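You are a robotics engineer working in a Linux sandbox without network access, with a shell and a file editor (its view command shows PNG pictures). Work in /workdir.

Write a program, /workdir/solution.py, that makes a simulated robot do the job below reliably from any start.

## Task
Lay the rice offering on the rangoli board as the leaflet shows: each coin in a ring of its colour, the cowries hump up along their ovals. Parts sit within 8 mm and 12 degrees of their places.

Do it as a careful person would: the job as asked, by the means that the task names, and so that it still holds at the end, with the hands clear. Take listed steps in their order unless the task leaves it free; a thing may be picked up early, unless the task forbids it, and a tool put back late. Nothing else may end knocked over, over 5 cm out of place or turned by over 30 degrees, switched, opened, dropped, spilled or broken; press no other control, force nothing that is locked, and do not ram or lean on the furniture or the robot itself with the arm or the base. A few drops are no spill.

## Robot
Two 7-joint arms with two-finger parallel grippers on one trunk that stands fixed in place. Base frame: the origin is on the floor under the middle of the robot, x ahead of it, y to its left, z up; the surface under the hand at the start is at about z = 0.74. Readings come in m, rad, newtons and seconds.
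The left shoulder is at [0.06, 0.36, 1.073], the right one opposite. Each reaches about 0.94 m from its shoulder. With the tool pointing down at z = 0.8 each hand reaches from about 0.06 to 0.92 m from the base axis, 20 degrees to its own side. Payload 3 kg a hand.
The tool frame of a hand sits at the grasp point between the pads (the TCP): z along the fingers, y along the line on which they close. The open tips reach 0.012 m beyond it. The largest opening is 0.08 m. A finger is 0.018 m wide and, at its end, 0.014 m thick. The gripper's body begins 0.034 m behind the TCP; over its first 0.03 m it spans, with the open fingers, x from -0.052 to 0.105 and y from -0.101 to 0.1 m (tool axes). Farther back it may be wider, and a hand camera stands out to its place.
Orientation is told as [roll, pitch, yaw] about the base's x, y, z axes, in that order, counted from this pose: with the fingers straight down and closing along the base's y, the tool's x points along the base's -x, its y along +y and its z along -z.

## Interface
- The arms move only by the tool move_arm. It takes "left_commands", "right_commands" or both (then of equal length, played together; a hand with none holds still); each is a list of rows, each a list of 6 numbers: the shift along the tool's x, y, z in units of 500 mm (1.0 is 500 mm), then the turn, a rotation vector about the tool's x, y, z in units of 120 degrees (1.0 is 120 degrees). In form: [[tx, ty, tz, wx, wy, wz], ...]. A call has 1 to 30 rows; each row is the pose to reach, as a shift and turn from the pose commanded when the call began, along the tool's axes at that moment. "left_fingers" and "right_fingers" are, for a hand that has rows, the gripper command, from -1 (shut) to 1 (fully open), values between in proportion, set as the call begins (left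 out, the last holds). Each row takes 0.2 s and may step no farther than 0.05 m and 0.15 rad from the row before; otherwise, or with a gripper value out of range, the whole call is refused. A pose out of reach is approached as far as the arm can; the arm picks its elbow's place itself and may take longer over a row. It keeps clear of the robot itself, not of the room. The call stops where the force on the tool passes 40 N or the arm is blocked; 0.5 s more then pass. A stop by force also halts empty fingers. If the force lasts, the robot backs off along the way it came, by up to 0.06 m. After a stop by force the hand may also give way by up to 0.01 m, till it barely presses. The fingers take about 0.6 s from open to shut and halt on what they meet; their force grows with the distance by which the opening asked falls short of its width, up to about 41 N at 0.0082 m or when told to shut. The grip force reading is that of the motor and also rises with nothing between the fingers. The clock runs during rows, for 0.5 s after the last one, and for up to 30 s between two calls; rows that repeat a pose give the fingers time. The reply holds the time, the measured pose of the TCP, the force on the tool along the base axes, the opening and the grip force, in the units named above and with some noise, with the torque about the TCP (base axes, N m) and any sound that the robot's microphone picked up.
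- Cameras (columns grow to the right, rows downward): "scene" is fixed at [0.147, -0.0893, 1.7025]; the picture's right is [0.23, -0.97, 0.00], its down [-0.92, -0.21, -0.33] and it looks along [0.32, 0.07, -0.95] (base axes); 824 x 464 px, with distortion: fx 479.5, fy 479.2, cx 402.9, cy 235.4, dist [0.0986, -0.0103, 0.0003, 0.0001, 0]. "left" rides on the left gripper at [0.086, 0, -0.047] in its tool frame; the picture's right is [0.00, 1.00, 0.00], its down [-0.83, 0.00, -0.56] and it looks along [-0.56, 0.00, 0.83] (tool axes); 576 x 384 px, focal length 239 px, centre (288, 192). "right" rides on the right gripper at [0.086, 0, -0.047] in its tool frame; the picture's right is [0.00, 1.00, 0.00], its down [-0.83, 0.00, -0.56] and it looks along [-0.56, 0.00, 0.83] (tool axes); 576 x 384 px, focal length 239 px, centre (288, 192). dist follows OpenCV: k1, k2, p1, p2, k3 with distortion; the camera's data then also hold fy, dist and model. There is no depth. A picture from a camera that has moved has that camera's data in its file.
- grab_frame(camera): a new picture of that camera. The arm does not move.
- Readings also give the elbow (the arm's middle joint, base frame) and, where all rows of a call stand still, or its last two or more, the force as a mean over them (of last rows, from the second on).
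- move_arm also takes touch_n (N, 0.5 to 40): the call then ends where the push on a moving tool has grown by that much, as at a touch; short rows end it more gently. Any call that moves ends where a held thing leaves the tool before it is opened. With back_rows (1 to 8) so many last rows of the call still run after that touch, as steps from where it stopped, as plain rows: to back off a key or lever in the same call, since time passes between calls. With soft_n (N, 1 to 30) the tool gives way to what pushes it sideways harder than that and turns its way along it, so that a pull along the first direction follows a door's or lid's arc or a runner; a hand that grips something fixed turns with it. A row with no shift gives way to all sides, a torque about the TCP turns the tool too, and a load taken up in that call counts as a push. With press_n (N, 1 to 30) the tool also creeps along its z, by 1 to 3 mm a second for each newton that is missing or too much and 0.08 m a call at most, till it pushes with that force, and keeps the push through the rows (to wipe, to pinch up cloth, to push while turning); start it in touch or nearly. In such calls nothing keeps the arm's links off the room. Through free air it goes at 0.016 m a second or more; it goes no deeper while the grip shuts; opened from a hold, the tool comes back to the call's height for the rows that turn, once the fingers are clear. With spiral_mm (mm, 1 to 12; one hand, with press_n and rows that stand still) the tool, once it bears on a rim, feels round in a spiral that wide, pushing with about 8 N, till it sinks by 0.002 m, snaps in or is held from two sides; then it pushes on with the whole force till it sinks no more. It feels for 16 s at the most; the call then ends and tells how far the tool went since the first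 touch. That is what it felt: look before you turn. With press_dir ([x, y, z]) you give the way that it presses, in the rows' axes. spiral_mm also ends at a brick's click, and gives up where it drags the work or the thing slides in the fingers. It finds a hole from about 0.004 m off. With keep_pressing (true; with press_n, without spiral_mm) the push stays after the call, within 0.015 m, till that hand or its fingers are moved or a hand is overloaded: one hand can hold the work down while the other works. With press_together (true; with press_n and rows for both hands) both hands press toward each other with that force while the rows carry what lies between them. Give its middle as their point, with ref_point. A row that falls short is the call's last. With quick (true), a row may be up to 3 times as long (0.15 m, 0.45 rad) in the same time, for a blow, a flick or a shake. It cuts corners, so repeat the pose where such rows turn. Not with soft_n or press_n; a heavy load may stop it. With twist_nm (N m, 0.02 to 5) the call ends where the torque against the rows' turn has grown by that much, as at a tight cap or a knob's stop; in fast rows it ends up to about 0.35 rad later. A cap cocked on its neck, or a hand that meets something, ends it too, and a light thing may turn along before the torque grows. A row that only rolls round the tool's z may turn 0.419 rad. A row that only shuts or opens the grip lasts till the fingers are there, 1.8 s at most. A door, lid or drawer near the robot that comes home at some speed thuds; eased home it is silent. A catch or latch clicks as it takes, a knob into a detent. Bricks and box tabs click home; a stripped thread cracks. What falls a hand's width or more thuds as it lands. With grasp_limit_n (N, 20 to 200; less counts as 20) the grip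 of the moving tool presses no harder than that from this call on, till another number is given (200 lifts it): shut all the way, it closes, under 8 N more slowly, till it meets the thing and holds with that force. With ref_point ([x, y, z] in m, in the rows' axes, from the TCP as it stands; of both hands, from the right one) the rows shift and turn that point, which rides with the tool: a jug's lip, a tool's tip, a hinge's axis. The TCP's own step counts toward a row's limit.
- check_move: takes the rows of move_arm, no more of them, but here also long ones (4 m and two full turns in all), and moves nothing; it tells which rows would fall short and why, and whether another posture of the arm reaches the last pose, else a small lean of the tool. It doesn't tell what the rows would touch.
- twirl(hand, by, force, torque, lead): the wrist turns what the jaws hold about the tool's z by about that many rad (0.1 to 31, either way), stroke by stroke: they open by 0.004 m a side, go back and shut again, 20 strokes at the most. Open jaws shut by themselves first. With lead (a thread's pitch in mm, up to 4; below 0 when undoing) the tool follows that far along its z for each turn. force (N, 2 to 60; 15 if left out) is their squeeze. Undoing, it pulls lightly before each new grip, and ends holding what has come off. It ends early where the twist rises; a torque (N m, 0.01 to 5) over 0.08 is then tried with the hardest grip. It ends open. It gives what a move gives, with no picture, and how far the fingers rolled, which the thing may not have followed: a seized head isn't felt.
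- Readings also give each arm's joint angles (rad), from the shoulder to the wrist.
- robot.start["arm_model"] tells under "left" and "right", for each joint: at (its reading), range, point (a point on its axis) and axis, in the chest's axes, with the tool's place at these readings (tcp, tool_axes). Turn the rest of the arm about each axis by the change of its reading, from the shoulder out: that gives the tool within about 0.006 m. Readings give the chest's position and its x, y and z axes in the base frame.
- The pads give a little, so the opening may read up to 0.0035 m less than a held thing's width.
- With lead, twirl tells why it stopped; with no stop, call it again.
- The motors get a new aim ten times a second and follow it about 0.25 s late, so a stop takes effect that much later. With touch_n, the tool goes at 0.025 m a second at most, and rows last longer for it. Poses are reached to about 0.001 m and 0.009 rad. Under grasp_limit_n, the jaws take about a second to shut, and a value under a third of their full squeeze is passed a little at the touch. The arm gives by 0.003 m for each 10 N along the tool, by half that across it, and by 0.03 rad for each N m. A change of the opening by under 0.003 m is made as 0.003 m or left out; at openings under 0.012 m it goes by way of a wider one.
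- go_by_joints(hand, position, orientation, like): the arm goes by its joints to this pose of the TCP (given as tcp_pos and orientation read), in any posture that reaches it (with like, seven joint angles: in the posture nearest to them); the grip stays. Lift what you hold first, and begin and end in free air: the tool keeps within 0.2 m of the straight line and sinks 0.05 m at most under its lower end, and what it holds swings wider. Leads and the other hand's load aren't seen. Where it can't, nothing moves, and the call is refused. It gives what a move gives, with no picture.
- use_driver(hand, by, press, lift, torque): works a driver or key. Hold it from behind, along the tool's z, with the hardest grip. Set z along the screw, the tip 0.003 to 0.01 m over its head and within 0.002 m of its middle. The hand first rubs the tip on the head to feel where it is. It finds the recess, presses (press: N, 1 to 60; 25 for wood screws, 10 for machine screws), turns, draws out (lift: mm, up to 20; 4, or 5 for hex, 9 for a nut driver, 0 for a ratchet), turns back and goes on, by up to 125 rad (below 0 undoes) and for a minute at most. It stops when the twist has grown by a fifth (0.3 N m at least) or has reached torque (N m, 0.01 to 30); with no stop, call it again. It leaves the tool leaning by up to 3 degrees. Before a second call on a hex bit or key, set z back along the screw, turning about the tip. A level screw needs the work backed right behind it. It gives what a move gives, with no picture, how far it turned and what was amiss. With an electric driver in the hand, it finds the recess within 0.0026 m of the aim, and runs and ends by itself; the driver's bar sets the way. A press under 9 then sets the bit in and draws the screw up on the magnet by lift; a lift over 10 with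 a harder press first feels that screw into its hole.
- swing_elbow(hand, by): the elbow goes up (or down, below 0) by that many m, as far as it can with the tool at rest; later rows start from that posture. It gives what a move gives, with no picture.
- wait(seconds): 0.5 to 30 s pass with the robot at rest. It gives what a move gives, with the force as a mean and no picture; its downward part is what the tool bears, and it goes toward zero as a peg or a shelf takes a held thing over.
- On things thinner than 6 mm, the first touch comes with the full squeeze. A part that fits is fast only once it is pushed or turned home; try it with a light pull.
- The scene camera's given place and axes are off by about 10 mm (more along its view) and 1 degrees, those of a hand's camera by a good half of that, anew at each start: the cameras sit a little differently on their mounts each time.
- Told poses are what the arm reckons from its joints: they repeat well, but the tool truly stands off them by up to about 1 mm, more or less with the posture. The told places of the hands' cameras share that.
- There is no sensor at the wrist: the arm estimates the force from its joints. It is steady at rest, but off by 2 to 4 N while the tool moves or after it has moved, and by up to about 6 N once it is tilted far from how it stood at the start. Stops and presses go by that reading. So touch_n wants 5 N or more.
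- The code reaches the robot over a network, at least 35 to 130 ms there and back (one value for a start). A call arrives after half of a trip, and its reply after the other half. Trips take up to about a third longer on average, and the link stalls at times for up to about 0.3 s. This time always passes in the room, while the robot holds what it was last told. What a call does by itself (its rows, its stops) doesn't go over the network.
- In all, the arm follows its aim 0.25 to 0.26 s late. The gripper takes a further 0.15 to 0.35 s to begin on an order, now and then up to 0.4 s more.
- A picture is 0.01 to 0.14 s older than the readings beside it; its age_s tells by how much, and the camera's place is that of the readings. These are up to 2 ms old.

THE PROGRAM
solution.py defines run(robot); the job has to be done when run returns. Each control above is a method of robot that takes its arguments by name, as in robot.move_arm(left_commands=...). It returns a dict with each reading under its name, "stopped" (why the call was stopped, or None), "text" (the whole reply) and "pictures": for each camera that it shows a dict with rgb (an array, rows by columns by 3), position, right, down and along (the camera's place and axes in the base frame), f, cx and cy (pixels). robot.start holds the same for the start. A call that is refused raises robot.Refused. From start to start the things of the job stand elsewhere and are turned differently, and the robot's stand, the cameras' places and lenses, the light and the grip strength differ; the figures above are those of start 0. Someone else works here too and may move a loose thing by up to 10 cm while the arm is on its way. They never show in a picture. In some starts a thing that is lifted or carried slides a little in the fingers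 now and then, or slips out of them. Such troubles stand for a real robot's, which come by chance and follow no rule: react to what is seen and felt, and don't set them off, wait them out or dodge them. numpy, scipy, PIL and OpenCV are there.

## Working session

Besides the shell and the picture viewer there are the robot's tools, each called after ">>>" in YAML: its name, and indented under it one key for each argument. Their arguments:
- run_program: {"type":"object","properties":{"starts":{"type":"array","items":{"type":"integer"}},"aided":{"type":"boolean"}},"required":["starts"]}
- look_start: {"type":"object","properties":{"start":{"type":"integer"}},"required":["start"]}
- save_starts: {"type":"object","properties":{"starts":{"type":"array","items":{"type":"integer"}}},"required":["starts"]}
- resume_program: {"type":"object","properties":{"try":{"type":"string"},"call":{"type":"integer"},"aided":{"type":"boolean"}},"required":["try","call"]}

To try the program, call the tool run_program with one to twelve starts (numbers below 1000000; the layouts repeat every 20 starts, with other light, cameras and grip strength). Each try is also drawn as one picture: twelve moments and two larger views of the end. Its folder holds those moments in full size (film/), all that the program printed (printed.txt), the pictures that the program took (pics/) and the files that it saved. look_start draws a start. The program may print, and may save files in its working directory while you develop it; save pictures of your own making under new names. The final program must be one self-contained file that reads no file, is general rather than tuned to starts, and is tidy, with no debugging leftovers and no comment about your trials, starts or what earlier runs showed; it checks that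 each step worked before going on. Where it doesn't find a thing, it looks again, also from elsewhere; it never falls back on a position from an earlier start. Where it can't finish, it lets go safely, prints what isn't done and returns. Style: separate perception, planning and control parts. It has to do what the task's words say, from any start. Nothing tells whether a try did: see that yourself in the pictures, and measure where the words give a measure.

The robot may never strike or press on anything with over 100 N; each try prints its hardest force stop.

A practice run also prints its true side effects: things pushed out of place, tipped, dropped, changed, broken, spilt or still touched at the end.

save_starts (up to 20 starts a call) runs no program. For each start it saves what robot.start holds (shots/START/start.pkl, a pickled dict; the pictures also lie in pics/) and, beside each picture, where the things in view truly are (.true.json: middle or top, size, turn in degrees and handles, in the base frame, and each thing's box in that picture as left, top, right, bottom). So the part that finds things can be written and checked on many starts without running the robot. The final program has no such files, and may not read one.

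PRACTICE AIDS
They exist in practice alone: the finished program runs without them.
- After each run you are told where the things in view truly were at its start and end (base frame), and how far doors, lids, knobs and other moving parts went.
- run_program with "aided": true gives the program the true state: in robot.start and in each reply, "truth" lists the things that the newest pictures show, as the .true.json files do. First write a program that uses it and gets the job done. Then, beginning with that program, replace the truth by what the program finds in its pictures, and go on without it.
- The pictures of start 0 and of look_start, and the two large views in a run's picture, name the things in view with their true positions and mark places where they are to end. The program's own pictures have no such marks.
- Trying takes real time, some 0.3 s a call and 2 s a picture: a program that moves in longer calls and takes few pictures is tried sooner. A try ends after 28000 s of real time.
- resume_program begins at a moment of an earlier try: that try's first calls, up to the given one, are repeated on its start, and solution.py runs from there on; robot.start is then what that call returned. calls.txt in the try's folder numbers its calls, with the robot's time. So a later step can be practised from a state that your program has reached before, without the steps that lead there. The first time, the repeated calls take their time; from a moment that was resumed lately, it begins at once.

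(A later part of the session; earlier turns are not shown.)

>>> run_program:
  starts: [61,62,63,64,65,67,68,69,70,71,72,73]
  aided: true

```text
start 61: the program ran to its end; ended at 481 s after 265 calls; force stops 0; side effects: none; picture: runs/020_start61/film.png
truly, at the start (base frame, m): painted rangoli board middle [0.541, -0.025, 0.75], turned -99.0 degrees; large gold coin middle [0.453, 0.268, 0.755], turned -90.0 degrees; large gold coin middle [0.557, 0.269, 0.755], turned -90.0 degrees; large silver coin middle [0.609, 0.269, 0.755], turned -90.0 degrees; large silver coin middle [0.505, 0.268, 0.755], turned -90.0 degrees; large money cowrie middle [0.454, 0.196, 0.753], turned -90.0 degrees; large money cowrie middle [0.506, 0.196, 0.753], turned 90.0 degrees; large money cowrie middle [0.558, 0.197, 0.753], turned -90.0 degrees; large money cowrie middle [0.61, 0.197, 0.753], turned 90.0 degrees; double jasmine blossom middle [0.417, -0.306, 0.753], turned -90.0 degrees; double jasmine blossom middle [0.417, -0.354, 0.753], turned -90.0 degrees; oblong brass stool middle [0.563, -0.299, 0.76], turned -90.0 degrees; narrow betel leaf middle [0.491, -0.299, 0.754], turned -90.0 degrees; heaped rice cup middle [0.417, -0.252, 0.759], turned -90.0 degrees; leaf and flower tray middle [0.495, -0.299, 0.748], turned -90.0 degrees; coin and shell tray middle [0.532, 0.233, 0.747], turned -90.0 degrees
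truly, at the end (base frame, m): painted rangoli board middle [0.541, -0.025, 0.75], turned -99.0 degrees; large gold coin middle [0.464, 0.083, 0.761], turned -99.0 degrees; large gold coin middle [0.648, 0.052, 0.761], turned -54.0 degrees; large silver coin middle [0.617, -0.133, 0.761], turned -99.0 degrees; large silver coin middle [0.434, -0.101, 0.761], turned -99.0 degrees; large money cowrie middle [0.442, -0.009, 0.769], turned -100.0 degrees; large money cowrie middle [0.525, -0.123, 0.769], turned 171.0 degrees; large money cowrie middle [0.558, 0.074, 0.769], turned -9.0 degrees; large money cowrie middle [0.639, -0.041, 0.769], turned 82.0 degrees; double jasmine blossom middle [0.535, -0.061, 0.799], turned -55.0 degrees; double jasmine blossom middle [0.548, 0.015, 0.799], turned -101.0 degrees; oblong brass stool middle [0.542, -0.021, 0.775], turned -100.0 degrees; narrow betel leaf middle [0.54, -0.028, 0.787], turned -99.0 degrees; heaped rice cup middle [0.541, -0.025, 0.806], turned -101.0 degrees; leaf and flower tray middle [0.495, -0.299, 0.748], turned -90.0 degrees; coin and shell tray middle [0.532, 0.233, 0.747], turned -90.0 degrees
The offering is laid.

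start 62: the program ran to its end; ended at 519 s after 283 calls; force stops 0; side effects: none; picture: runs/020_start62/film.png
truly, at the start (base frame, m): painted rangoli board middle [0.509, 0.001, 0.75], turned -89.0 degrees; large gold coin middle [0.377, 0.268, 0.755], turned -91.0 degrees; large gold coin middle [0.481, 0.266, 0.755], turned -91.0 degrees; large silver coin middle [0.533, 0.266, 0.755], turned -91.0 degrees; large silver coin middle [0.429, 0.267, 0.755], turned -91.0 degrees; large money cowrie middle [0.376, 0.197, 0.753], turned -91.0 degrees; large money cowrie middle [0.428, 0.195, 0.753], turned 89.0 degrees; large money cowrie middle [0.48, 0.195, 0.753], turned -91.0 degrees; large money cowrie middle [0.531, 0.193, 0.753], turned 89.0 degrees; double jasmine blossom middle [0.396, -0.256, 0.753], turned -103.0 degrees; double jasmine blossom middle [0.385, -0.303, 0.753], turned -103.0 degrees; oblong brass stool middle [0.54, -0.284, 0.76], turned -103.0 degrees; narrow betel leaf middle [0.469, -0.267, 0.754], turned -103.0 degrees; heaped rice cup middle [0.408, -0.204, 0.759], turned -103.0 degrees; leaf and flower tray middle [0.473, -0.268, 0.748], turned -103.0 degrees; coin and shell tray middle [0.454, 0.231, 0.747], turned -91.0 degrees
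truly, at the end (base frame, m): painted rangoli board middle [0.509, 0.001, 0.75], turned -89.0 degrees; large gold coin middle [0.414, 0.093, 0.761], turned -89.0 degrees; large silver coin middle [0.604, -0.093, 0.761], turned -134.0 degrees; large silver coin middle [0.417, -0.094, 0.761], turned -88.0 degrees; large money cowrie middle [0.41, 0.0, 0.769], turned -90.0 degrees; large money cowrie middle [0.508, 0.1, 0.769], turned 1.0 degrees; large money cowrie middle [0.51, -0.099, 0.769], turned -180.0 degrees; large money cowrie middle [0.608, 0.002, 0.769], turned 90.0 degrees; double jasmine blossom middle [0.51, -0.036, 0.799], turned -45.0 degrees; double jasmine blossom middle [0.509, 0.04, 0.799], turned -89.0 degrees; oblong brass stool middle [0.51, 0.001, 0.775], turned -89.0 degrees; narrow betel leaf middle [0.51, -0.003, 0.787], turned -89.0 degrees; heaped rice cup middle [0.511, 0.002, 0.806], turned -89.0 degrees; leaf and flower tray middle [0.473, -0.268, 0.748], turned -103.0 degrees
The offering is laid.

start 63: the program ran to its end; ended at 538 s after 314 calls; force stops 0; side effects: none; picture: runs/020_start63/film.png
truly, at the start (base frame, m): painted rangoli board middle [0.502, 0.069, 0.75], turned -95.0 degrees; large gold coin middle [0.387, 0.366, 0.755], turned -90.0 degrees; large gold coin middle [0.491, 0.366, 0.755], turned -90.0 degrees; large silver coin middle [0.543, 0.366, 0.755], turned -90.0 degrees; large silver coin middle [0.439, 0.366, 0.755], turned -90.0 degrees; large money cowrie middle [0.387, 0.294, 0.753], turned -90.0 degrees; large money cowrie middle [0.439, 0.294, 0.753], turned 90.0 degrees; large money cowrie middle [0.491, 0.294, 0.753], turned -90.0 degrees; large money cowrie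 middle [0.543, 0.294, 0.753], turned 90.0 degrees; double jasmine blossom middle [0.378, -0.187, 0.753], turned -95.0 degrees; double jasmine blossom middle [0.373, -0.235, 0.753], turned -95.0 degrees; oblong brass stool middle [0.524, -0.195, 0.76], turned -95.0 degrees; narrow betel leaf middle [0.452, -0.188, 0.754], turned -95.0 degrees; heaped rice cup middle [0.383, -0.133, 0.759], turned -95.0 degrees; coin and shell tray middle [0.465, 0.33, 0.747], turned -90.0 degrees; leaf and flower tray middle [0.456, -0.188, 0.748], turned -95.0 degrees
truly, at the end (base frame, m): painted rangoli board middle [0.502, 0.069, 0.75], turned -95.0 degrees; large gold coin middle [0.416, 0.17, 0.761], turned -94.0 degrees; large gold coin middle [0.603, 0.155, 0.761], turned -50.0 degrees; large silver coin middle [0.589, -0.031, 0.761], turned -50.0 degrees; large silver coin middle [0.401, -0.017, 0.761], turned -94.0 degrees; large money cowrie middle [0.403, 0.077, 0.769], turned -94.0 degrees; large money cowrie middle [0.51, 0.169, 0.769], turned 176.0 degrees; large money cowrie middle [0.494, -0.03, 0.769], turned -5.0 degrees; large money cowrie middle [0.601, 0.062, 0.769], turned 85.0 degrees; double jasmine blossom middle [0.5, 0.033, 0.799], turned -139.0 degrees; double jasmine blossom middle [0.505, 0.11, 0.799], turned -94.0 degrees; oblong brass stool middle [0.502, 0.073, 0.775], turned -95.0 degrees; narrow betel leaf middle [0.501, 0.067, 0.787], turned -95.0 degrees; heaped rice cup middle [0.502, 0.071, 0.806], turned -94.0 degrees; coin and shell tray middle [0.465, 0.33, 0.747], turned -90.0 degrees; leaf and flower tray middle [0.456, -0.188, 0.748], turned -95.0 degrees
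Stopped: no silver coin was found.
Not done: far silver coin.

start 64: the program ran to its end; ended at 439 s after 271 calls; force stops 0; side effects: none; picture: runs/020_start64/film.png
truly, at the start (base frame, m): painted rangoli board middle [0.536, 0.019, 0.75], turned -86.0 degrees; large gold coin middle [0.412, 0.312, 0.755], turned -90.0 degrees; large gold coin middle [0.516, 0.312, 0.755], turned -90.0 degrees; large silver coin middle [0.568, 0.312, 0.755], turned -90.0 degrees; large silver coin middle [0.464, 0.312, 0.755], turned -90.0 degrees; large money cowrie middle [0.412, 0.241, 0.753], turned -90.0 degrees; large money cowrie middle [0.464, 0.24, 0.753], turned 90.0 degrees; large money cowrie middle [0.516, 0.24, 0.753], turned -90.0 degrees; large money cowrie middle [0.568, 0.239, 0.753], turned 90.0 degrees; double jasmine blossom middle [0.458, -0.27, 0.753], turned -85.0 degrees; double jasmine blossom middle [0.462, -0.318, 0.753], turned -85.0 degrees; oblong brass stool middle [0.603, -0.251, 0.76], turned -85.0 degrees; narrow betel leaf middle [0.531, -0.258, 0.754], turned -85.0 degrees; heaped rice cup middle [0.453, -0.216, 0.759], turned -85.0 degrees; leaf and flower tray middle [0.535, -0.257, 0.748], turned -85.0 degrees; coin and shell tray middle [0.49, 0.276, 0.747], turned -90.0 degrees
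truly, at the end (base frame, m): painted rangoli board middle [0.536, 0.019, 0.75], turned -86.0 degrees; large gold coin middle [0.437, 0.106, 0.761], turned -86.0 degrees; large silver coin middle [0.635, -0.069, 0.761], turned -132.0 degrees; large silver coin middle [0.449, -0.08, 0.761], turned -86.0 degrees; large money cowrie middle [0.438, 0.013, 0.769], turned -87.0 degrees; large money cowrie middle [0.53, 0.118, 0.769], turned 4.0 degrees; large money cowrie middle [0.542, -0.081, 0.769], turned -177.0 degrees; large money cowrie middle [0.636, 0.025, 0.768], turned 93.0 degrees; double jasmine blossom middle [0.539, -0.019, 0.799], turned -41.0 degrees; double jasmine blossom middle [0.534, 0.058, 0.799], turned -40.0 degrees; oblong brass stool middle [0.536, 0.02, 0.775], turned -86.0 degrees; narrow betel leaf middle [0.536, 0.014, 0.787], turned -87.0 degrees; heaped rice cup middle [0.537, 0.018, 0.806], turned -86.0 degrees; coin and shell tray middle [0.49, 0.276, 0.747], turned -90.0 degrees; leaf and flower tray middle [0.535, -0.257, 0.748], turned -85.0 degrees
The offering is laid.

start 65: the program ran to its end; ended at 308 s after 176 calls; force stops 0; side effects: none; picture: runs/020_start65/film.png
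truly, at the start (base frame, m): painted rangoli board middle [0.58, -0.034, 0.75], turned -88.0 degrees; large gold coin middle [0.487, 0.266, 0.755], turned -90.0 degrees; large gold coin middle [0.591, 0.266, 0.755], turned -90.0 degrees; large silver coin middle [0.643, 0.266, 0.755], turned -90.0 degrees; large silver coin middle [0.539, 0.266, 0.755], turned -90.0 degrees; large money cowrie middle [0.487, 0.195, 0.753], turned -90.0 degrees; large money cowrie middle [0.539, 0.194, 0.753], turned 90.0 degrees; large money cowrie middle [0.591, 0.195, 0.753], turned -90.0 degrees; large money cowrie middle [0.643, 0.194, 0.753], turned 90.0 degrees; double jasmine blossom middle [0.5, -0.299, 0.753], turned -96.0 degrees; double jasmine blossom middle [0.494, -0.347, 0.753], turned -96.0 degrees; oblong brass stool middle [0.646, -0.31, 0.76], turned -96.0 degrees; narrow betel leaf middle [0.574, -0.301, 0.754], turned -96.0 degrees; heaped rice cup middle [0.506, -0.246, 0.759], turned -96.0 degrees; leaf and flower tray middle [0.578, -0.302, 0.748], turned -96.0 degrees; coin and shell tray middle [0.565, 0.23, 0.747], turned -90.0 degrees
truly, at the end (base frame, m): painted rangoli board middle [0.482, -0.049, 0.75], turned -88.0 degrees; large gold coin middle [0.385, 0.042, 0.761], turned -88.0 degrees; large gold coin middle [0.573, 0.048, 0.761], turned -43.0 degrees; large silver coin middle [0.391, -0.145, 0.761], turned -87.0 degrees; large silver coin middle [0.577, -0.138, 0.761], turned -134.0 degrees; large money cowrie middle [0.483, -0.148, 0.769], turned -177.0 degrees; large money cowrie middle [0.477, 0.052, 0.769], turned 1.0 degrees; large money cowrie middle [0.581, -0.045, 0.769], turned -89.0 degrees; large money cowrie middle [0.643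, 0.194, 0.753], turned 90.0 degrees; double jasmine blossom middle [0.5, -0.299, 0.753], turned -96.0 degrees; double jasmine blossom middle [0.494, -0.347, 0.753], turned -96.0 degrees; oblong brass stool middle [0.646, -0.31, 0.76], turned -96.0 degrees; narrow betel leaf middle [0.574, -0.301, 0.754], turned -96.0 degrees; heaped rice cup middle [0.506, -0.246, 0.759], turned -96.0 degrees; leaf and flower tray middle [0.578, -0.302, 0.748], turned -96.0 degrees; coin and shell tray middle [0.565, 0.23, 0.747], turned -90.0 degrees
Stopped: no cowrie was found.
Not done: near cowrie, stool, leaf, cup, blossom at the leaf's tip, blossom at the leaf's base.

start 67: the program ran to its end; ended at 515 s after 322 calls; force stops 1, the hardest at 40 N; side effects: none; picture: runs/020_start67/film.png
truly, at the start (base frame, m): painted rangoli board middle [0.496, -0.031, 0.75], turned -93.0 degrees; large gold coin middle [0.364, 0.248, 0.755], turned -80.0 degrees; large gold coin middle [0.466, 0.267, 0.755], turned -80.0 degrees; large silver coin middle [0.517, 0.276, 0.755], turned -80.0 degrees; large silver coin middle [0.415, 0.257, 0.755], turned -80.0 degrees; large money cowrie middle [0.377, 0.178, 0.753], turned -80.0 degrees; large money cowrie middle [0.428, 0.186, 0.753], turned 100.0 degrees; large money cowrie middle [0.479, 0.196, 0.753], turned -80.0 degrees; large money cowrie middle [0.53, 0.205, 0.753], turned 100.0 degrees; double jasmine blossom middle [0.409, -0.291, 0.753], turned -94.0 degrees; double jasmine blossom middle [0.406, -0.339, 0.753], turned -94.0 degrees; oblong brass stool middle [0.556, -0.295, 0.76], turned -94.0 degrees; narrow betel leaf middle [0.484, -0.29, 0.754], turned -94.0 degrees; heaped rice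 cup middle [0.413, -0.237, 0.759], turned -94.0 degrees; coin and shell tray middle [0.447, 0.227, 0.747], turned -80.0 degrees; leaf and flower tray middle [0.488, -0.29, 0.748], turned -94.0 degrees
truly, at the end (base frame, m): painted rangoli board middle [0.496, -0.031, 0.75], turned -93.0 degrees; large gold coin middle [0.406, 0.066, 0.761], turned -92.0 degrees; large gold coin middle [0.593, 0.059, 0.761], turned -47.0 degrees; large silver coin middle [0.586, -0.129, 0.761], turned -51.0 degrees; large silver coin middle [0.397, -0.121, 0.761], turned -92.0 degrees; large money cowrie middle [0.398, -0.028, 0.769], turned -93.0 degrees; large money cowrie middle [0.492, -0.13, 0.769], turned 178.0 degrees; large money cowrie middle [0.501, 0.068, 0.769], turned -2.0 degrees; large money cowrie middle [0.594, -0.035, 0.769], turned 96.0 degrees; double jasmine blossom middle [0.41, -0.29, 0.753], turned -94.0 degrees; double jasmine blossom middle [0.407, -0.338, 0.753], turned -94.0 degrees; oblong brass stool middle [0.496, -0.029, 0.775], turned -91.0 degrees; narrow betel leaf middle [0.527, -0.259, 0.751], turned 177.0 degrees; heaped rice cup middle [0.414, -0.236, 0.759], turned -94.0 degrees; leaf and flower tray middle [0.488, -0.289, 0.748], turned -94.0 degrees; coin and shell tray middle [0.447, 0.227, 0.747], turned -80.0 degrees
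Stopped: the leaf could not be laid.
Not done: leaf, cup, blossom at the leaf's tip, blossom at the leaf's base.

start 68: the program ran to its end; ended at 443 s after 259 calls; force stops 0; side effects: none; picture: runs/020_start68/film.png
truly, at the start (base frame, m): painted rangoli board middle [0.646, 0.025, 0.75], turned -86.0 degrees; large gold coin middle [0.532, 0.307, 0.755], turned -84.0 degrees; large gold coin middle [0.635, 0.318, 0.755], turned -84.0 degrees; large silver coin middle [0.687, 0.323, 0.755], turned -84.0 degrees; large silver coin middle [0.583, 0.312, 0.755], turned -84.0 degrees; large money cowrie middle [0.539, 0.236, 0.753], turned -84.0 degrees; large money cowrie middle [0.591, 0.24, 0.753], turned 96.0 degrees; large money cowrie middle [0.642, 0.246, 0.753], turned -84.0 degrees; large money cowrie middle [0.694, 0.251, 0.753], turned 96.0 degrees; double jasmine blossom middle [0.531, -0.276, 0.753], turned -79.0 degrees; double jasmine blossom middle [0.541, -0.324, 0.753], turned -79.0 degrees; oblong brass stool middle [0.673, -0.242, 0.76], turned -79.0 degrees; narrow betel leaf middle [0.603, -0.256, 0.754], turned -79.0 degrees; heaped rice cup middle [0.521, -0.223, 0.759], turned -79.0 degrees; leaf and flower tray middle [0.607, -0.256, 0.748], turned -79.0 degrees; coin and shell tray middle [0.613, 0.279, 0.747], turned -84.0 degrees
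truly, at the end (base frame, m): painted rangoli board middle [0.646, 0.025, 0.75], turned -85.0 degrees; large gold coin middle [0.545, 0.112, 0.761], turned -86.0 degrees; large gold coin middle [0.731, 0.125, 0.761], turned -40.0 degrees; large silver coin middle [0.746, -0.061, 0.761], turned -131.0 degrees; large silver coin middle [0.56, -0.075, 0.761], turned -87.0 degrees; large money cowrie middle [0.547, 0.018, 0.769], turned -87.0 degrees; large money cowrie middle [0.654, -0.075, 0.769], turned -175.0 degrees; large money cowrie middle [0.638, 0.124, 0.769], turned 4.0 degrees; large money cowrie middle [0.745, 0.033, 0.769], turned 94.0 degrees; double jasmine blossom middle [0.649, -0.014, 0.799], turned 50.0 degrees; double jasmine blossom middle [0.643, 0.062, 0.799], turned -86.0 degrees; oblong brass stool middle [0.646, 0.023, 0.775], turned -86.0 degrees; narrow betel leaf middle [0.647, 0.02, 0.787], turned -86.0 degrees; heaped rice cup middle [0.646, 0.025, 0.806], turned -86.0 degrees; coin and shell tray middle [0.613, 0.279, 0.747], turned -84.0 degrees; leaf and flower tray middle [0.607, -0.256, 0.748], turned -79.0 degrees
The offering is laid.

start 69: the program ran to its end; ended at 469 s after 275 calls; force stops 0; side effects: none; picture: runs/020_start69/film.png
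truly, at the start (base frame, m): painted rangoli board middle [0.492, -0.021, 0.75], turned -88.0 degrees; large gold coin middle [0.404, 0.254, 0.755], turned -75.0 degrees; large gold coin middle [0.505, 0.281, 0.755], turned -75.0 degrees; large silver coin middle [0.555, 0.294, 0.755], turned -75.0 degrees; large silver coin middle [0.455, 0.268, 0.755], turned -75.0 degrees; large money cowrie middle [0.423, 0.185, 0.753], turned -75.0 degrees; large money cowrie middle [0.473, 0.198, 0.753], turned 105.0 degrees; large money cowrie middle [0.523, 0.212, 0.753], turned -75.0 degrees; large money cowrie middle [0.574, 0.224, 0.753], turned 105.0 degrees; double jasmine blossom middle [0.395, -0.313, 0.753], turned -90.0 degrees; double jasmine blossom middle [0.395, -0.361, 0.753], turned -90.0 degrees; oblong brass stool middle [0.541, -0.307, 0.76], turned -90.0 degrees; narrow betel leaf middle [0.469, -0.307, 0.754], turned -90.0 degrees; heaped rice cup middle [0.395, -0.259, 0.759], turned -90.0 degrees; coin and shell tray middle [0.489, 0.239, 0.747], turned -75.0 degrees; leaf and flower tray middle [0.473, -0.307, 0.748], turned -90.0 degrees
truly, at the end (base frame, m): painted rangoli board middle [0.492, -0.021, 0.75], turned -88.0 degrees; large gold coin middle [0.396, 0.069, 0.761], turned -44.0 degrees; large gold coin middle [0.584, 0.076, 0.761], turned -44.0 degrees; large silver coin middle [0.402, -0.117, 0.761], turned -89.0 degrees; large silver coin middle [0.589, -0.112, 0.761], turned -44.0 degrees; large money cowrie middle [0.495, -0.12, 0.769], turned 2.0 degrees; large money cowrie middle [0.488, 0.079, 0.769], turned -178.0 degrees; large money cowrie middle [0.591, -0.018, 0.769], turned -88.0 degrees; large money cowrie middle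 [0.392, -0.024, 0.769], turned 92.0 degrees; double jasmine blossom middle [0.493, -0.061, 0.799], turned -44.0 degrees; double jasmine blossom middle [0.491, 0.016, 0.799], turned -89.0 degrees; oblong brass stool middle [0.492, -0.022, 0.775], turned -88.0 degrees; narrow betel leaf middle [0.49, -0.026, 0.787], turned -89.0 degrees; heaped rice cup middle [0.491, -0.02, 0.806], turned -88.0 degrees; leaf and flower tray middle [0.473, -0.307, 0.748], turned -90.0 degrees; coin and shell tray middle [0.489, 0.239, 0.747], turned -75.0 degrees
The offering is laid.

start 70: the program ran to its end; ended at 424 s after 246 calls; force stops 0; side effects: none; picture: runs/020_start70/film.png
truly, at the start (base frame, m): painted rangoli board middle [0.505, 0.025, 0.75], turned -87.0 degrees; large gold coin middle [0.368, 0.318, 0.755], turned -90.0 degrees; large gold coin middle [0.472, 0.318, 0.755], turned -90.0 degrees; large silver coin middle [0.524, 0.318, 0.755], turned -90.0 degrees; large silver coin middle [0.42, 0.318, 0.755], turned -90.0 degrees; large money cowrie middle [0.368, 0.247, 0.753], turned -90.0 degrees; large money cowrie middle [0.42, 0.246, 0.753], turned 90.0 degrees; large money cowrie middle [0.472, 0.246, 0.753], turned -90.0 degrees; large money cowrie middle [0.524, 0.245, 0.753], turned 90.0 degrees; double jasmine blossom middle [0.394, -0.264, 0.753], turned -91.0 degrees; double jasmine blossom middle [0.393, -0.312, 0.753], turned -91.0 degrees; oblong brass stool middle [0.54, -0.262, 0.76], turned -91.0 degrees; narrow betel leaf middle [0.468, -0.26, 0.754], turned -91.0 degrees; heaped rice cup middle [0.395, -0.21, 0.759], turned -91.0 degrees; leaf and flower tray middle [0.472, -0.26, 0.748], turned -91.0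 degrees; coin and shell tray middle [0.446, 0.282, 0.747], turned -90.0 degrees
truly, at the end (base frame, m): painted rangoli board middle [0.505, 0.024, 0.75], turned -87.0 degrees; large gold coin middle [0.406, 0.114, 0.761], turned -88.0 degrees; large silver coin middle [0.602, -0.065, 0.761], turned -88.0 degrees; large silver coin middle [0.416, -0.074, 0.761], turned -88.0 degrees; large money cowrie middle [0.406, 0.022, 0.769], turned -87.0 degrees; large money cowrie middle [0.5, 0.124, 0.769], turned 2.0 degrees; large money cowrie middle [0.508, -0.075, 0.769], turned -177.0 degrees; large money cowrie middle [0.604, 0.03, 0.769], turned 92.0 degrees; double jasmine blossom middle [0.507, -0.013, 0.799], turned -131.0 degrees; double jasmine blossom middle [0.504, 0.062, 0.799], turned -86.0 degrees; oblong brass stool middle [0.505, 0.024, 0.775], turned -88.0 degrees; narrow betel leaf middle [0.507, 0.018, 0.787], turned -88.0 degrees; heaped rice cup middle [0.504, 0.024, 0.806], turned -87.0 degrees; coin and shell tray middle [0.446, 0.282, 0.747], turned -90.0 degrees; leaf and flower tray middle [0.472, -0.26, 0.748], turned -91.0 degrees
The offering is laid.

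start 71: the program ran to its end; ended at 435 s after 264 calls; force stops 0; side effects: none; picture: runs/020_start71/film.png
truly, at the start (base frame, m): painted rangoli board middle [0.5, -0.02, 0.75], turned -85.0 degrees; large gold coin middle [0.393, 0.268, 0.755], turned -92.0 degrees; large gold coin middle [0.497, 0.264, 0.755], turned -92.0 degrees; large silver coin middle [0.549, 0.262, 0.755], turned -92.0 degrees; large silver coin middle [0.445, 0.266, 0.755], turned -92.0 degrees; large money cowrie middle [0.39, 0.196, 0.753], turned -92.0 degrees; large money cowrie middle [0.442, 0.193, 0.753], turned 88.0 degrees; large money cowrie middle [0.494, 0.192, 0.753], turned -92.0 degrees; large money cowrie middle [0.546, 0.19, 0.753], turned 88.0 degrees; double jasmine blossom middle [0.393, -0.32, 0.753], turned -82.0 degrees; double jasmine blossom middle [0.4, -0.368, 0.753], turned -82.0 degrees; oblong brass stool middle [0.537, -0.293, 0.76], turned -82.0 degrees; narrow betel leaf middle [0.466, -0.304, 0.754], turned -82.0 degrees; heaped rice cup middle [0.386, -0.267, 0.759], turned -82.0 degrees; coin and shell tray middle [0.47, 0.229, 0.747], turned -92.0 degrees; leaf and flower tray middle [0.47, -0.303, 0.748], turned -82.0 degrees
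truly, at the end (base frame, m): painted rangoli board middle [0.5, -0.02, 0.75], turned -85.0 degrees; large gold coin middle [0.398, 0.065, 0.761], turned -85.0 degrees; large gold coin middle [0.585, 0.082, 0.761], turned -130.0 degrees; large silver coin middle [0.603, -0.105, 0.761], turned -130.0 degrees; large silver coin middle [0.415, -0.121, 0.761], turned -85.0 degrees; large money cowrie middle [0.492, 0.079, 0.769], turned -174.0 degrees; large money cowrie middle [0.509, -0.119, 0.769], turned 4.0 degrees; large money cowrie middle [0.599, -0.011, 0.769], turned -84.0 degrees; large money cowrie middle [0.402, -0.028, 0.769], turned 96.0 degrees; double jasmine blossom middle [0.504, -0.057, 0.799], turned -40.0 degrees; double jasmine blossom middle [0.497, 0.018, 0.799], turned -84.0 degrees; oblong brass stool middle [0.501, -0.021, 0.775], turned -85.0 degrees; narrow betel leaf middle [0.501, -0.026, 0.787], turned -85.0 degrees; heaped rice cup middle [0.502, -0.02, 0.806], turned -85.0 degrees; leaf and flower tray middle [0.47, -0.303, 0.748], turned -82.0 degrees; coin and shell tray middle [0.47, 0.229, 0.747], turned -92.0 degrees
The offering is laid.

start 72: the program ran to its end; ended at 480 s after 276 calls; force stops 0; side effects: none; picture: runs/020_start72/film.png
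truly, at the start (base frame, m): painted rangoli board middle [0.493, -0.076, 0.75], turned -94.0 degrees; large gold coin middle [0.387, 0.216, 0.755], turned -90.0 degrees; large gold coin middle [0.491, 0.216, 0.755], turned -90.0 degrees; large silver coin middle [0.543, 0.216, 0.755], turned -90.0 degrees; large silver coin middle [0.439, 0.216, 0.755], turned -90.0 degrees; large money cowrie middle [0.387, 0.145, 0.753], turned -90.0 degrees; large money cowrie middle [0.439, 0.144, 0.753], turned 90.0 degrees; large money cowrie middle [0.491, 0.145, 0.753], turned -90.0 degrees; large money cowrie middle [0.543, 0.144, 0.753], turned 90.0 degrees; double jasmine blossom middle [0.414, -0.373, 0.753], turned -79.0 degrees; double jasmine blossom middle [0.423, -0.42, 0.753], turned -79.0 degrees; oblong brass stool middle [0.557, -0.34, 0.76], turned -79.0 degrees; narrow betel leaf middle [0.486, -0.353, 0.754], turned -79.0 degrees; heaped rice cup middle [0.404, -0.32, 0.759], turned -79.0 degrees; leaf and flower tray middle [0.49, -0.352, 0.748], turned -79.0 degrees; coin and shell tray middle [0.465, 0.18, 0.747], turned -90.0 degrees
truly, at the end (base frame, m): painted rangoli board middle [0.493, -0.076, 0.75], turned -94.0 degrees; large gold coin middle [0.406, 0.024, 0.761], turned -94.0 degrees; large gold coin middle [0.592, 0.011, 0.761], turned -49.0 degrees; large silver coin middle [0.58, -0.176, 0.761], turned -93.0 degrees; large silver coin middle [0.393, -0.164, 0.761], turned -94.0 degrees; large money cowrie middle [0.393, -0.069, 0.769], turned -94.0 degrees; large money cowrie middle [0.498, 0.023, 0.769], turned 178.0 degrees; large money cowrie middle [0.486, -0.176, 0.769], turned -4.0 degrees; large money cowrie middle [0.591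, -0.083, 0.769], turned 86.0 degrees; double jasmine blossom middle [0.49, -0.114, 0.799], turned -50.0 degrees; double jasmine blossom middle [0.496, -0.039, 0.799], turned -89.0 degrees; oblong brass stool middle [0.493, -0.076, 0.775], turned -94.0 degrees; narrow betel leaf middle [0.494, -0.08, 0.787], turned -94.0 degrees; heaped rice cup middle [0.493, -0.076, 0.806], turned -94.0 degrees; leaf and flower tray middle [0.49, -0.352, 0.748], turned -79.0 degrees; coin and shell tray middle [0.465, 0.18, 0.747], turned -90.0 degrees
The offering is laid.

start 73: the program ran to its end; ended at 470 s after 277 calls; force stops 0; side effects: none; picture: runs/020_start73/film.png
truly, at the start (base frame, m): painted rangoli board middle [0.584, -0.019, 0.75], turned -97.0 degrees; large gold coin middle [0.494, 0.265, 0.755], turned -87.0 degrees; large gold coin middle [0.598, 0.271, 0.755], turned -87.0 degrees; large silver coin middle [0.65, 0.273, 0.755], turned -87.0 degrees; large silver coin middle [0.546, 0.268, 0.755], turned -87.0 degrees; large money cowrie middle [0.498, 0.194, 0.753], turned -87.0 degrees; large money cowrie middle [0.55, 0.196, 0.753], turned 93.0 degrees; large money cowrie middle [0.602, 0.199, 0.753], turned -87.0 degrees; large money cowrie middle [0.654, 0.201, 0.753], turned 93.0 degrees; double jasmine blossom middle [0.48, -0.326, 0.753], turned -80.0 degrees; double jasmine blossom middle [0.489, -0.373, 0.753], turned -80.0 degrees; oblong brass stool middle [0.623, -0.294, 0.76], turned -80.0 degrees; narrow betel leaf middle [0.552, -0.307, 0.754], turned -80.0 degrees; heaped rice cup middle [0.471, -0.273, 0.759], turned -80.0 degrees; leaf and flower tray middle [0.556, -0.306, 0.748], turned -80.0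 degrees; coin and shell tray middle [0.574, 0.233, 0.747], turned -87.0 degrees
truly, at the end (base frame, m): painted rangoli board middle [0.584, -0.02, 0.75], turned -97.0 degrees; large gold coin middle [0.502, 0.086, 0.761], turned -97.0 degrees; large gold coin middle [0.688, 0.063, 0.761], turned -51.0 degrees; large silver coin middle [0.665, -0.122, 0.761], turned -66.0 degrees; large silver coin middle [0.479, -0.1, 0.761], turned -97.0 degrees; large money cowrie middle [0.484, -0.008, 0.769], turned -97.0 degrees; large money cowrie middle [0.571, -0.117, 0.769], turned 173.0 degrees; large money cowrie middle [0.595, 0.08, 0.769], turned -7.0 degrees; large money cowrie middle [0.681, -0.03, 0.769], turned 83.0 degrees; double jasmine blossom middle [0.579, -0.057, 0.799], turned 32.0 degrees; double jasmine blossom middle [0.588, 0.021, 0.799], turned -91.0 degrees; oblong brass stool middle [0.583, -0.018, 0.775], turned -97.0 degrees; narrow betel leaf middle [0.582, -0.023, 0.787], turned -96.0 degrees; heaped rice cup middle [0.583, -0.019, 0.806], turned -54.0 degrees; leaf and flower tray middle [0.556, -0.306, 0.748], turned -80.0 degrees; coin and shell tray middle [0.574, 0.233, 0.747], turned -87.0 degrees
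The offering is laid.
```

```bash
cd /workdir; python ev.py 020 | cut -c1-330; echo; tail -42 runs/020_start65/log.txt | cut -c1-200 | grep -v SURVEY
```

```text
020_start61 max 4.1mm (stool) 1.0deg tilt 0 |  481 END calls 265 cpu 83 missing [] | 
020_start62 max 2.2mm (cup) 1.0deg tilt 0 |  519 END calls 283 cpu 80 missing [] | 209:UNSEEN 209:inspect False 519:short
020_start63 max 4.0mm (stool) 1.0deg tilt 0 |  538 END calls 314 cpu 60 missing ['far silver coin'] | 456:UNSEEN 479:UNSEEN 479:inspect False
020_start64 max 1.7mm (near cowrie) 1.0deg tilt 0 |  439 END calls 271 cpu 28 missing [] | 200:UNSEEN 200:inspect False 261:short
020_start65 max 308.2mm (stool) 89.0deg tilt 0 |  307 END calls 176 cpu 43 missing ['near cowrie', 'stool', 'leaf', 'cup', "blossom at the  | 216:short 276:short
020_start67 max 309.7mm (blossom at the leaf's base) 90.0deg tilt 7 |  515 END calls 322 cpu 68 missing ['leaf', 'cup', "blossom at the leaf's tip", "blossom at | 17:passed its limit 232:UNSEEN 232:inspect False 267:REJECT 270:REJECT 305:LOST 318:TILT 320:TILT 320:TILT 354:FAILED 373:FAILED 390:FAILED 407:FAILED 424:FAILED 441:F
020_start68 max 2.0mm (stool) 2.0deg tilt 0 |  442 END calls 259 cpu 30 missing [] | 442:short
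020_start69 max 2.2mm (leaf) 1.0deg tilt 0 |  468 END calls 275 cpu 53 missing [] | 268:LOST 341:UNSEEN 341:inspect False
020_start70 max 3.2mm (near cowrie) 1.0deg tilt 0 |  423 END calls 246 cpu 28 missing [] | 306:short
020_start71 max 2.0mm (cup) 1.0deg tilt 0 |  435 END calls 264 cpu 31 missing [] | 156:UNSEEN 156:inspect False 265:short
020_start72 max 2.0mm (cowrie on the gold side) 2.0deg tilt 0 |  479 END calls 276 cpu 72 missing [] | 328:UNSEEN 328:inspect False 417:UNSEEN
020_start73 max 3.3mm (blossom at the leaf's base) 1.0deg tilt 0 |  470 END calls 277 cpu 38 missing [] | 123:LOST 126:short 135:touchdown 385:LOST 396:REJECT

 191    board share 0.80 shift 1.4
 191   carry True (581.8 -44.3 782.9 2) gap 30.4 18.0N
 196   put (581.2 -44.3 762.0 1) gap 40.4
 199    fit check #118 cowrie (580.9 -43.3 760.3 271) 1.19 | err -0.1 1.7 z760 dyaw -0
 199   accept [0.8 1.1]
 199 == cowrie on the silver side (484.4 -146.7 760.3 2)
 203    fit inspect #120 cowrie (485.8 196.6 745.3 271) 1.08 | err -1.2 1.6 z745 dyaw 1
 204    fit inspect #122 cowrie (485.8 197.4 745.3 270) 1.00 | err -1.2 2.4 z745 dyaw -0
 204    tri z 746.5 mismatch 0.0
 204   inspect True (485.8 197.0 745.3 270) | err -1.2 2.0 z745 dyaw 0
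 204   plan left (485.8 197.0 746.8 90) (484.4 -146.7 761.8 2) open 36 cost 5.2 
 211   pick True (486.3 196.9 746.1 90) gap 21.0 19.4N
 216      short (484.4 -146.7 779.8 2) (486.7 -146.9 782.2 2)
 216    board share 0.56 shift 0.8
 216   carry True (486.7 -146.9 782.2 2) gap 21.0 19.0N
 221   put (484.6 -146.5 761.7 2) gap 31.0
 223    fit check #134 cowrie (482.7 -145.9 760.3 182) 1.11 | err -0.3 2.1 z760 dyaw -1
 223   accept [1.9 0.5]
 223 == cowrie on the gold side (478.3 52.4 760.3 2)
 227    fit inspect #136 cowrie (538.0 195.7 745.3 90) 1.09 | err -1.0 1.7 z745 dyaw -0
 229    fit inspect #138 cowrie (537.6 196.9 745.3 89) 1.02 | err -1.4 2.9 z745 dyaw -1
 229    tri z 747.1 mismatch 0.5
 229   inspect True (537.8 196.2 745.3 90) | err -1.2 2.2 z745 dyaw -0
 229   plan left (537.8 196.2 746.8 90) (478.3 52.4 761.8 2) open 36 cost 2.1 
 236   pick True (537.5 196.1 747.3 89) gap 21.1 18.8N
 240    board share 0.79 shift 1.3
 240   carry True (478.1 52.3 780.2 2) gap 21.1 18.6N
 244   put (477.8 52.3 762.0 2) gap 31.1
 247    fit check #150 cowrie (476.8 53.7 760.3 1) 1.19 | err -0.2 1.7 z760 dyaw 0
 247   accept [2.  0.5]
 247 == near cowrie (381.8 -50.3 760.3 -88)
 276      short (420.0 450.0 990.0 0) (419.8 451.2 987.3 0)
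 307 END calls 176 cpu 43 missing ['near cowrie', 'stool', 'leaf', 'cup', "blossom at the leaf's tip", "blossom at the leaf's base"]
```

```bash
cd /workdir && sed -n '/== leaf/,$p' runs/020_start67/log.txt | cut -c1-190 | grep -v 'SURVEY\|tri z' | head -50; echo; grep -A9 'fit review.*far\|UNSEEN' runs/020_start63/log.txt | cut -c1-150 | grep 'UNSEEN\|==\|tri\|inspect'
```

```text
 339 == leaf (496.2 -36.1 790.7 -93)
 343    fit inspect #211 leaf (528.2 -271.9 757.7 180) 1.07 | err -0.8 -1.9 z740 dyaw -0
 344    fit inspect #213 leaf (528.3 -272.0 757.7 179) 0.97 | err -0.7 -2.0 z740 dyaw -1
 344   inspect True (528.3 -271.9 757.7 179) | err -0.7 -1.9 z740 dyaw -1
 344   plan right (548.3 -272.1 754.2 -1) (497.1 -16.1 791.1 87) open 73 cost 2.1 
 354   pick FAILED (548.5 -272.8 754.3 -1) gap 72.6 0.1N
 362    fit inspect #223 leaf (522.8 -289.4 757.7 166) 1.07 | err -1.2 -1.4 z740 dyaw 0
 363    fit inspect #225 leaf (523.5 -288.8 757.7 167) 0.98 | err -0.5 -0.8 z740 dyaw 1
 363   inspect True (523.1 -289.1 757.7 167) | err -0.9 -1.1 z740 dyaw 1
 363   plan right (542.6 -293.7 754.2 -13) (497.1 -16.1 791.1 87) open 73 cost 2.3 
 373   pick FAILED (543.4 -293.9 754.6 -13) gap 73.0 0.0N
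 381    fit inspect #235 leaf (527.6 -260.0 745.7 177) 1.31 | err 0.6 -1.0 z740 dyaw -1
 382    fit inspect #237 leaf (526.7 -260.5 745.7 177) 1.11 | err -0.3 -1.5 z740 dyaw -1
 382   inspect True (531.9 -258.5 740.7 177) | err 4.9 0.5 z740 dyaw -1
 382   plan right (551.8 -259.5 737.2 -3) (497.1 -16.1 791.1 87) open 73 cost 123.1 
 389      stop : the force on the tool changed by as much z746.2 F [-1.4, -1.1, 1.5]
 390      stop : the force on the tool changed by as much z746.1 F [0.1, 0.0, 0.6]
 390   pick FAILED (552.0 -259.7 746.1 -3) gap 73.1 0.0N
 397    fit inspect #246 leaf (527.2 -259.9 745.7 177) 1.30 | err 0.2 -0.9 z740 dyaw -0
 399    fit inspect #248 leaf (528.1 -260.3 745.7 176) 1.11 | err 1.1 -1.3 z740 dyaw -1
 399   inspect True (527.7 -260.1 745.7 176) | err 0.7 -1.1 z740 dyaw -1
 399   plan right (559.6 -262.1 742.2 -4) (497.6 -4.1 791.1 87) open 73 cost 120.1 
 406      stop : the force on the tool changed by as much z745.6 F [-0.8, 0.8, 1.0]
 407      stop : the force on the tool changed by as much z745.5 F [-0.8, 0.9, 0.9]
 407   pick FAILED (559.6 -262.1 745.5 -4) gap 73.0 0.1N
 414    fit inspect #257 leaf (527.2 -260.2 745.7 177) 1.30 | err 0.2 -1.2 z740 dyaw 0
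 416    fit inspect #259 leaf (527.8 -260.4 745.7 176) 1.12 | err 0.8 -1.4 z740 dyaw -1
 416   inspect True (527.4 -260.2 745.7 176) | err 0.4 -1.2 z740 dyaw -1
 416   plan right (537.4 -260.9 742.2 -4) (496.6 -26.1 791.1 87) open 73 cost 122.1 
 423      stop : the force on the tool changed by as much z745.7 F [-1.1, 0.2, 0.1]
 424      stop : the force on the tool changed by as much z745.7 F [-1.1, 0.0, 0.2]
 424   pick FAILED (537.1 -260.6 745.7 -3) gap 73.0 0.1N
 431    fit inspect #268 leaf (527.6 -260.2 745.7 177) 1.30 | err 0.6 -1.2 z740 dyaw -0
 432    fit inspect #270 leaf (526.3 -260.4 745.7 176) 1.12 | err -0.7 -1.4 z740 dyaw -1
 432   inspect True (531.6 -258.4 740.7 177) | err 4.6 0.6 z740 dyaw -0
 432   plan right (551.5 -259.5 737.2 -3) (497.1 -16.1 791.1 87) open 73 cost 135.1 
 439      stop : the force on the tool changed by as much z745.9 F [-0.8, 0.2, 0.9]
 441      stop : the force on the tool changed by as much z745.9 F [-1.0, 0.3, 0.9]
 441   pick FAILED (551.6 -259.3 745.9 -3) gap 73.1 0.3N
 448    fit inspect #279 leaf (527.8 -260.2 745.7 177) 1.31 | err 0.8 -1.2 z740 dyaw -0
 449    fit inspect #281 leaf (528.0 -260.5 745.7 176) 1.13 | err 1.0 -1.5 z740 dyaw -1
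 449   inspect True (527.7 -260.3 745.7 176) | err 0.7 -1.3 z740 dyaw -1
 449   plan right (559.6 -262.4 742.2 -4) (497.6 -4.1 791.1 87) open 73 cost 132.1 
 456      stop : the force on the tool changed by as much z745.6 F [-1.0, -0.9, 0.0]
 457      stop : the force on the tool changed by as much z745.6 F [-1.0, -0.3, 0.0]
 457   pick FAILED (559.9 -262.8 745.6 -4) gap 73.4 0.1N
 465    fit inspect #290 leaf (527.3 -260.4 745.7 177) 1.31 | err 0.3 -1.4 z740 dyaw -0
 466    fit inspect #292 leaf (527.4 -260.5 745.7 175) 1.12 | err 0.4 -1.5 z740 dyaw -2
 466   inspect True (527.5 -260.5 745.7 176) | err 0.5 -1.5 z740 dyaw -1
 466   plan right (537.5 -261.1 742.2 -4) (496.6 -26.1 791.1 87) open 73 cost 134.1 

 456    fit review #283 silver coin (580.6 -38.2 759.5 -95) 0.41 UNSEEN | err -8.4 -7.2 z760
 456 == far silver coin (587.9 -31.0 759.5 -95)
 479    fit inspect #285 silver coin (581.6 -37.9 759.5 130) 0.45 UNSEEN | err -7.4 -6.9 z760
 479   inspect False (589.5 -30.3 759.5 130) | err 0.5 0.7 z760
```

```bash
cd /workdir && sed -n '1,3p' runs/020_start67/log.txt | cut -c1-150; sed -n '/== near cowrie/,/== leaf/p' runs/020_start67/log.txt | cut -c1-170 | grep -v 'SURVEY\|tri z' | head -48; grep 'SURVEY' runs/020_start67/log.txt | sed -n '4p' | cut -c1-700; echo;  sed -n '1,30p' runs/020_start65/log.txt | cut -c1-130 | grep -v 'SURVEY\|tri z' | head -22; head -12 runs/020_start67/calls.txt | cut -c1-200
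```

```text
  17      stop : the force on the tool passed its limit a z760.6 F [-1.7, 0.5, 1.2]
  19      stop : the force on the tool changed by as much z760.7 F [-1.2, 0.9, 0.6]
  33  SURVEY #17 flower(485.0 -292.0 740.7 86)1.25| err -3.0 -2.0 z740 dyaw 0; cup(412.0 -238.9 745.7 86)1.28| err -1.0 -1.9 z745; leaf(481.8 -290.3 7
 224 == near cowrie (396.9 -26.6 760.7 -93)
 229    fit inspect #140 cowrie (377.2 178.2 745.7 280) 1.19 | err 0.2 0.2 z745 dyaw -0
 232    fit inspect #142 cowrie (394.4 195.0 745.7 266) 0.18 UNSEEN | err -58.6 -24.0 z745 dyaw -18
 232   inspect False (377.2 178.2 745.7 280) | err -75.8 -40.8 z745 dyaw -4
 246    fit inspect #147 cowrie (452.5 219.8 745.7 285) 1.13 | err -0.5 0.8 z745 dyaw 1
 248    fit inspect #149 cowrie (452.7 220.1 745.7 284) 1.00 | err -0.3 1.1 z745 dyaw 0
 248   inspect True (452.6 220.0 745.7 284) | err -0.4 1.0 z745 dyaw 0
 248   plan left (452.6 220.0 747.2 104) (396.9 -26.6 762.2 87) open 36 cost 1.6 
 255   pick True (452.9 220.3 747.5 104) gap 21.0 19.6N
 259    board share 0.70 shift 1.1
 259   carry True (395.7 -26.6 783.1 87) gap 18.2 19.3N
 262      stop : the force on the tool changed by as much z770.6 F [-1.9, -0.5, 2.9]
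 263      stop : the force on the tool changed by as much z770.2 F [-2.1, -0.6, 2.5]
 264   put (395.9 -26.7 770.2 87) gap 31.2
 267    fit check #162 cowrie (393.9 -25.7 760.7 274) 1.21 | err -0.1 0.3 z760 dyaw 1
 267   REJECT [3.2 6.1]
 268    fit inspect #164 cowrie (393.9 -25.4 760.7 274) 1.24 | err -0.1 0.6 z760 dyaw 1
 270    fit inspect #166 cowrie (394.0 -25.6 760.7 273) 1.26 | err 0.0 0.4 z760 dyaw 0
 270   inspect True (394.0 -25.5 760.7 274) | err -0.0 0.5 z760 dyaw 1
 270   REJECT [3.1 6.1]
 270   plan left (394.0 -25.5 762.2 94) (396.9 -26.6 762.2 87) open 36 cost 1.4 
 277   pick True (393.6 -25.3 762.8 94) gap 21.1 17.1N
 279    board share 0.71 shift 1.3
 279   carry True (396.5 -26.5 780.9 88) gap 21.1 16.9N
 283   put (397.5 -26.7 761.8 87) gap 31.1
 286    fit check #178 cowrie (397.8 -27.4 760.7 266) 1.17 | err 0.8 -0.4 z760 dyaw -0
 286   accept [1.2 1.9]
 286 == stool (496.4 -31.1 760.7 -93)
 294    fit inspect #181 stool (554.6 -297.0 745.7 86) 1.38 | err -1.4 -2.0 z745 dyaw -0
 295    fit inspect #183 stool (554.6 -297.5 745.7 86) 1.27 | err -1.4 -2.5 z745 dyaw 0
 295   inspect True (554.6 -297.3 745.7 86) | err -1.4 -2.3 z745 dyaw 0
 295   plan right (554.6 -297.3 762.7 86) (496.4 -31.1 777.7 87) open 70 cost 1.3 
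 302   pick True (554.6 -296.8 762.5 86) gap 55.8 19.4N
 305      stop : the held thing left the tool; the comman z813.0 F [-1.5, 0.1, -0.1]
 305   carry LOST (517.3 -127.5 813.0 87) gap 36.2 0.0N
 318    fit inspect #194 stool (532.3 -200.9 745.7 86) 0.81 | err 1.3 -3.9 z744 dyaw -3 TILT 11
 320    fit inspect #196 stool (533.0 -202.8 745.7 85) 0.74 | err 2.0 -5.8 z744 dyaw -4 TILT 11
 320   inspect True (534.4 -199.9 740.7 85) | err 3.4 -2.9 z744 dyaw -4 TILT 11
 320   plan right (534.4 -199.9 757.7 85) (496.4 -31.1 777.7 87) open 70 cost 1.3 
 326   pick True (534.0 -199.4 758.1 85) gap 54.4 17.7N
 330    board share 0.55 shift 1.9
 330   carry True (496.5 -30.9 813.1 87) gap 54.4 17.8N
 337   put (496.1 -31.1 778.1 87) gap 65.4
 339    fit check #209 stool (495.7 -31.5 760.7 89) 1.26 | err -0.3 -2.5 z760 dyaw 0
 339   accept [0.9 1.7]
 339 == leaf (496.2 -36.1 790.7 -93)
 311  SURVEY #192 flower(487.7 -249.9 740.7 87)0.65| err -0.3 40.1 z740 dyaw 1; shell (447.3 226.4 740.7 100)1.29; stool(533.9 -201.4 745.7 85)1.13| err 2.9 -4.4 z744 dyaw -4 TILT 11; blosso(407.9 -291.4 745.7 87)1.12| err -1.1 -0.4 z745; blosso(404.2 -342.7 740.7 0)0.97| err -1.8 -3.7 z745; leaf(521.7 -267.4 757.7 183)0.92| err -7.3 2.6 z740 dyaw 3; cup(410.0 -240.8 745.7 87)0.78| err -3.0 -3.8 z745; blosso(240.9 183.5 740.7 0)0.46| err -168.1 474.5 z745;

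  19      stop : the force on the tool changed by as much z760.2 F [0.6, -0.5, 2.1]
  20      stop : the force on the tool changed by as much z760.3 F [1.2, -0.3, 2.2]
  50 CAL right (482.8 -48.8 760.3 -88) | err 0.8 0.2 z740 dyaw -0 [-3. -0.  4.]
  71 CAL left (481.4 -47.2 760.3 -88) | err -0.6 1.8 z740 dyaw -0 [-0.  1.  1.]
  71 == far gold coin (572.0 49.2 760.3 -88)
  77    fit inspect #38 gold coin (590.6 268.3 754.3 90) 1.36 | err -0.4 2.3 z754
  78    fit inspect #40 gold coin (590.4 268.4 754.3 90) 1.30 | err -0.6 2.4 z754
  78   inspect True (590.5 268.3 754.3 90) | err -0.5 2.3 z754
  78   plan left (590.5 268.3 752.8 -45) (572.0 49.2 760.7 2) open 46 cost 1.4 
  86   pick True (590.5 268.2 752.5 -45) gap 30.8 19.0N
  90    board share 0.99 shift 1.2
  90   carry True (571.9 49.6 790.3 1) gap 30.8 18.4N
  95   put (571.6 48.6 761.0 2) gap 40.8
  98    fit check #52 gold coin (573.7 49.9 760.3 137) 1.02 | err 0.7 1.9 z760
  98   accept [1.8 0. ]
  98 == near gold coin (384.9 43.5 760.3 -88)
 100    fit inspect #54 gold coin (486.8 267.8 754.3 90) 1.37 | err -0.2 1.8 z754
 102    fit inspect #56 gold coin (486.6 267.6 754.3 90) 1.30 | err -0.4 1.6 z754
 102   inspect True (486.7 267.8 754.3 90) | err -0.3 1.8 z754
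 102   plan left (486.7 267.8 752.8 0) (384.9 43.5 760.7 2) open 46 cost 0.5 
 109   pick True (486.9 267.7 752.9 -0) gap 30.7 19.5N
 113    board share 0.82 shift 1.2
1 2.4 s move_arm
2 4.6 s move_arm
3 4.6 s grab_frame
4 6.9 s move_arm
5 11.9 s move_arm
6 16.9 s move_arm
7 17.9 s move_arm
8 19.3 s move_arm
9 20.7 s move_arm
10 22.2 s move_arm
11 22.3 s grab_frame
12 25.7 s move_arm
```

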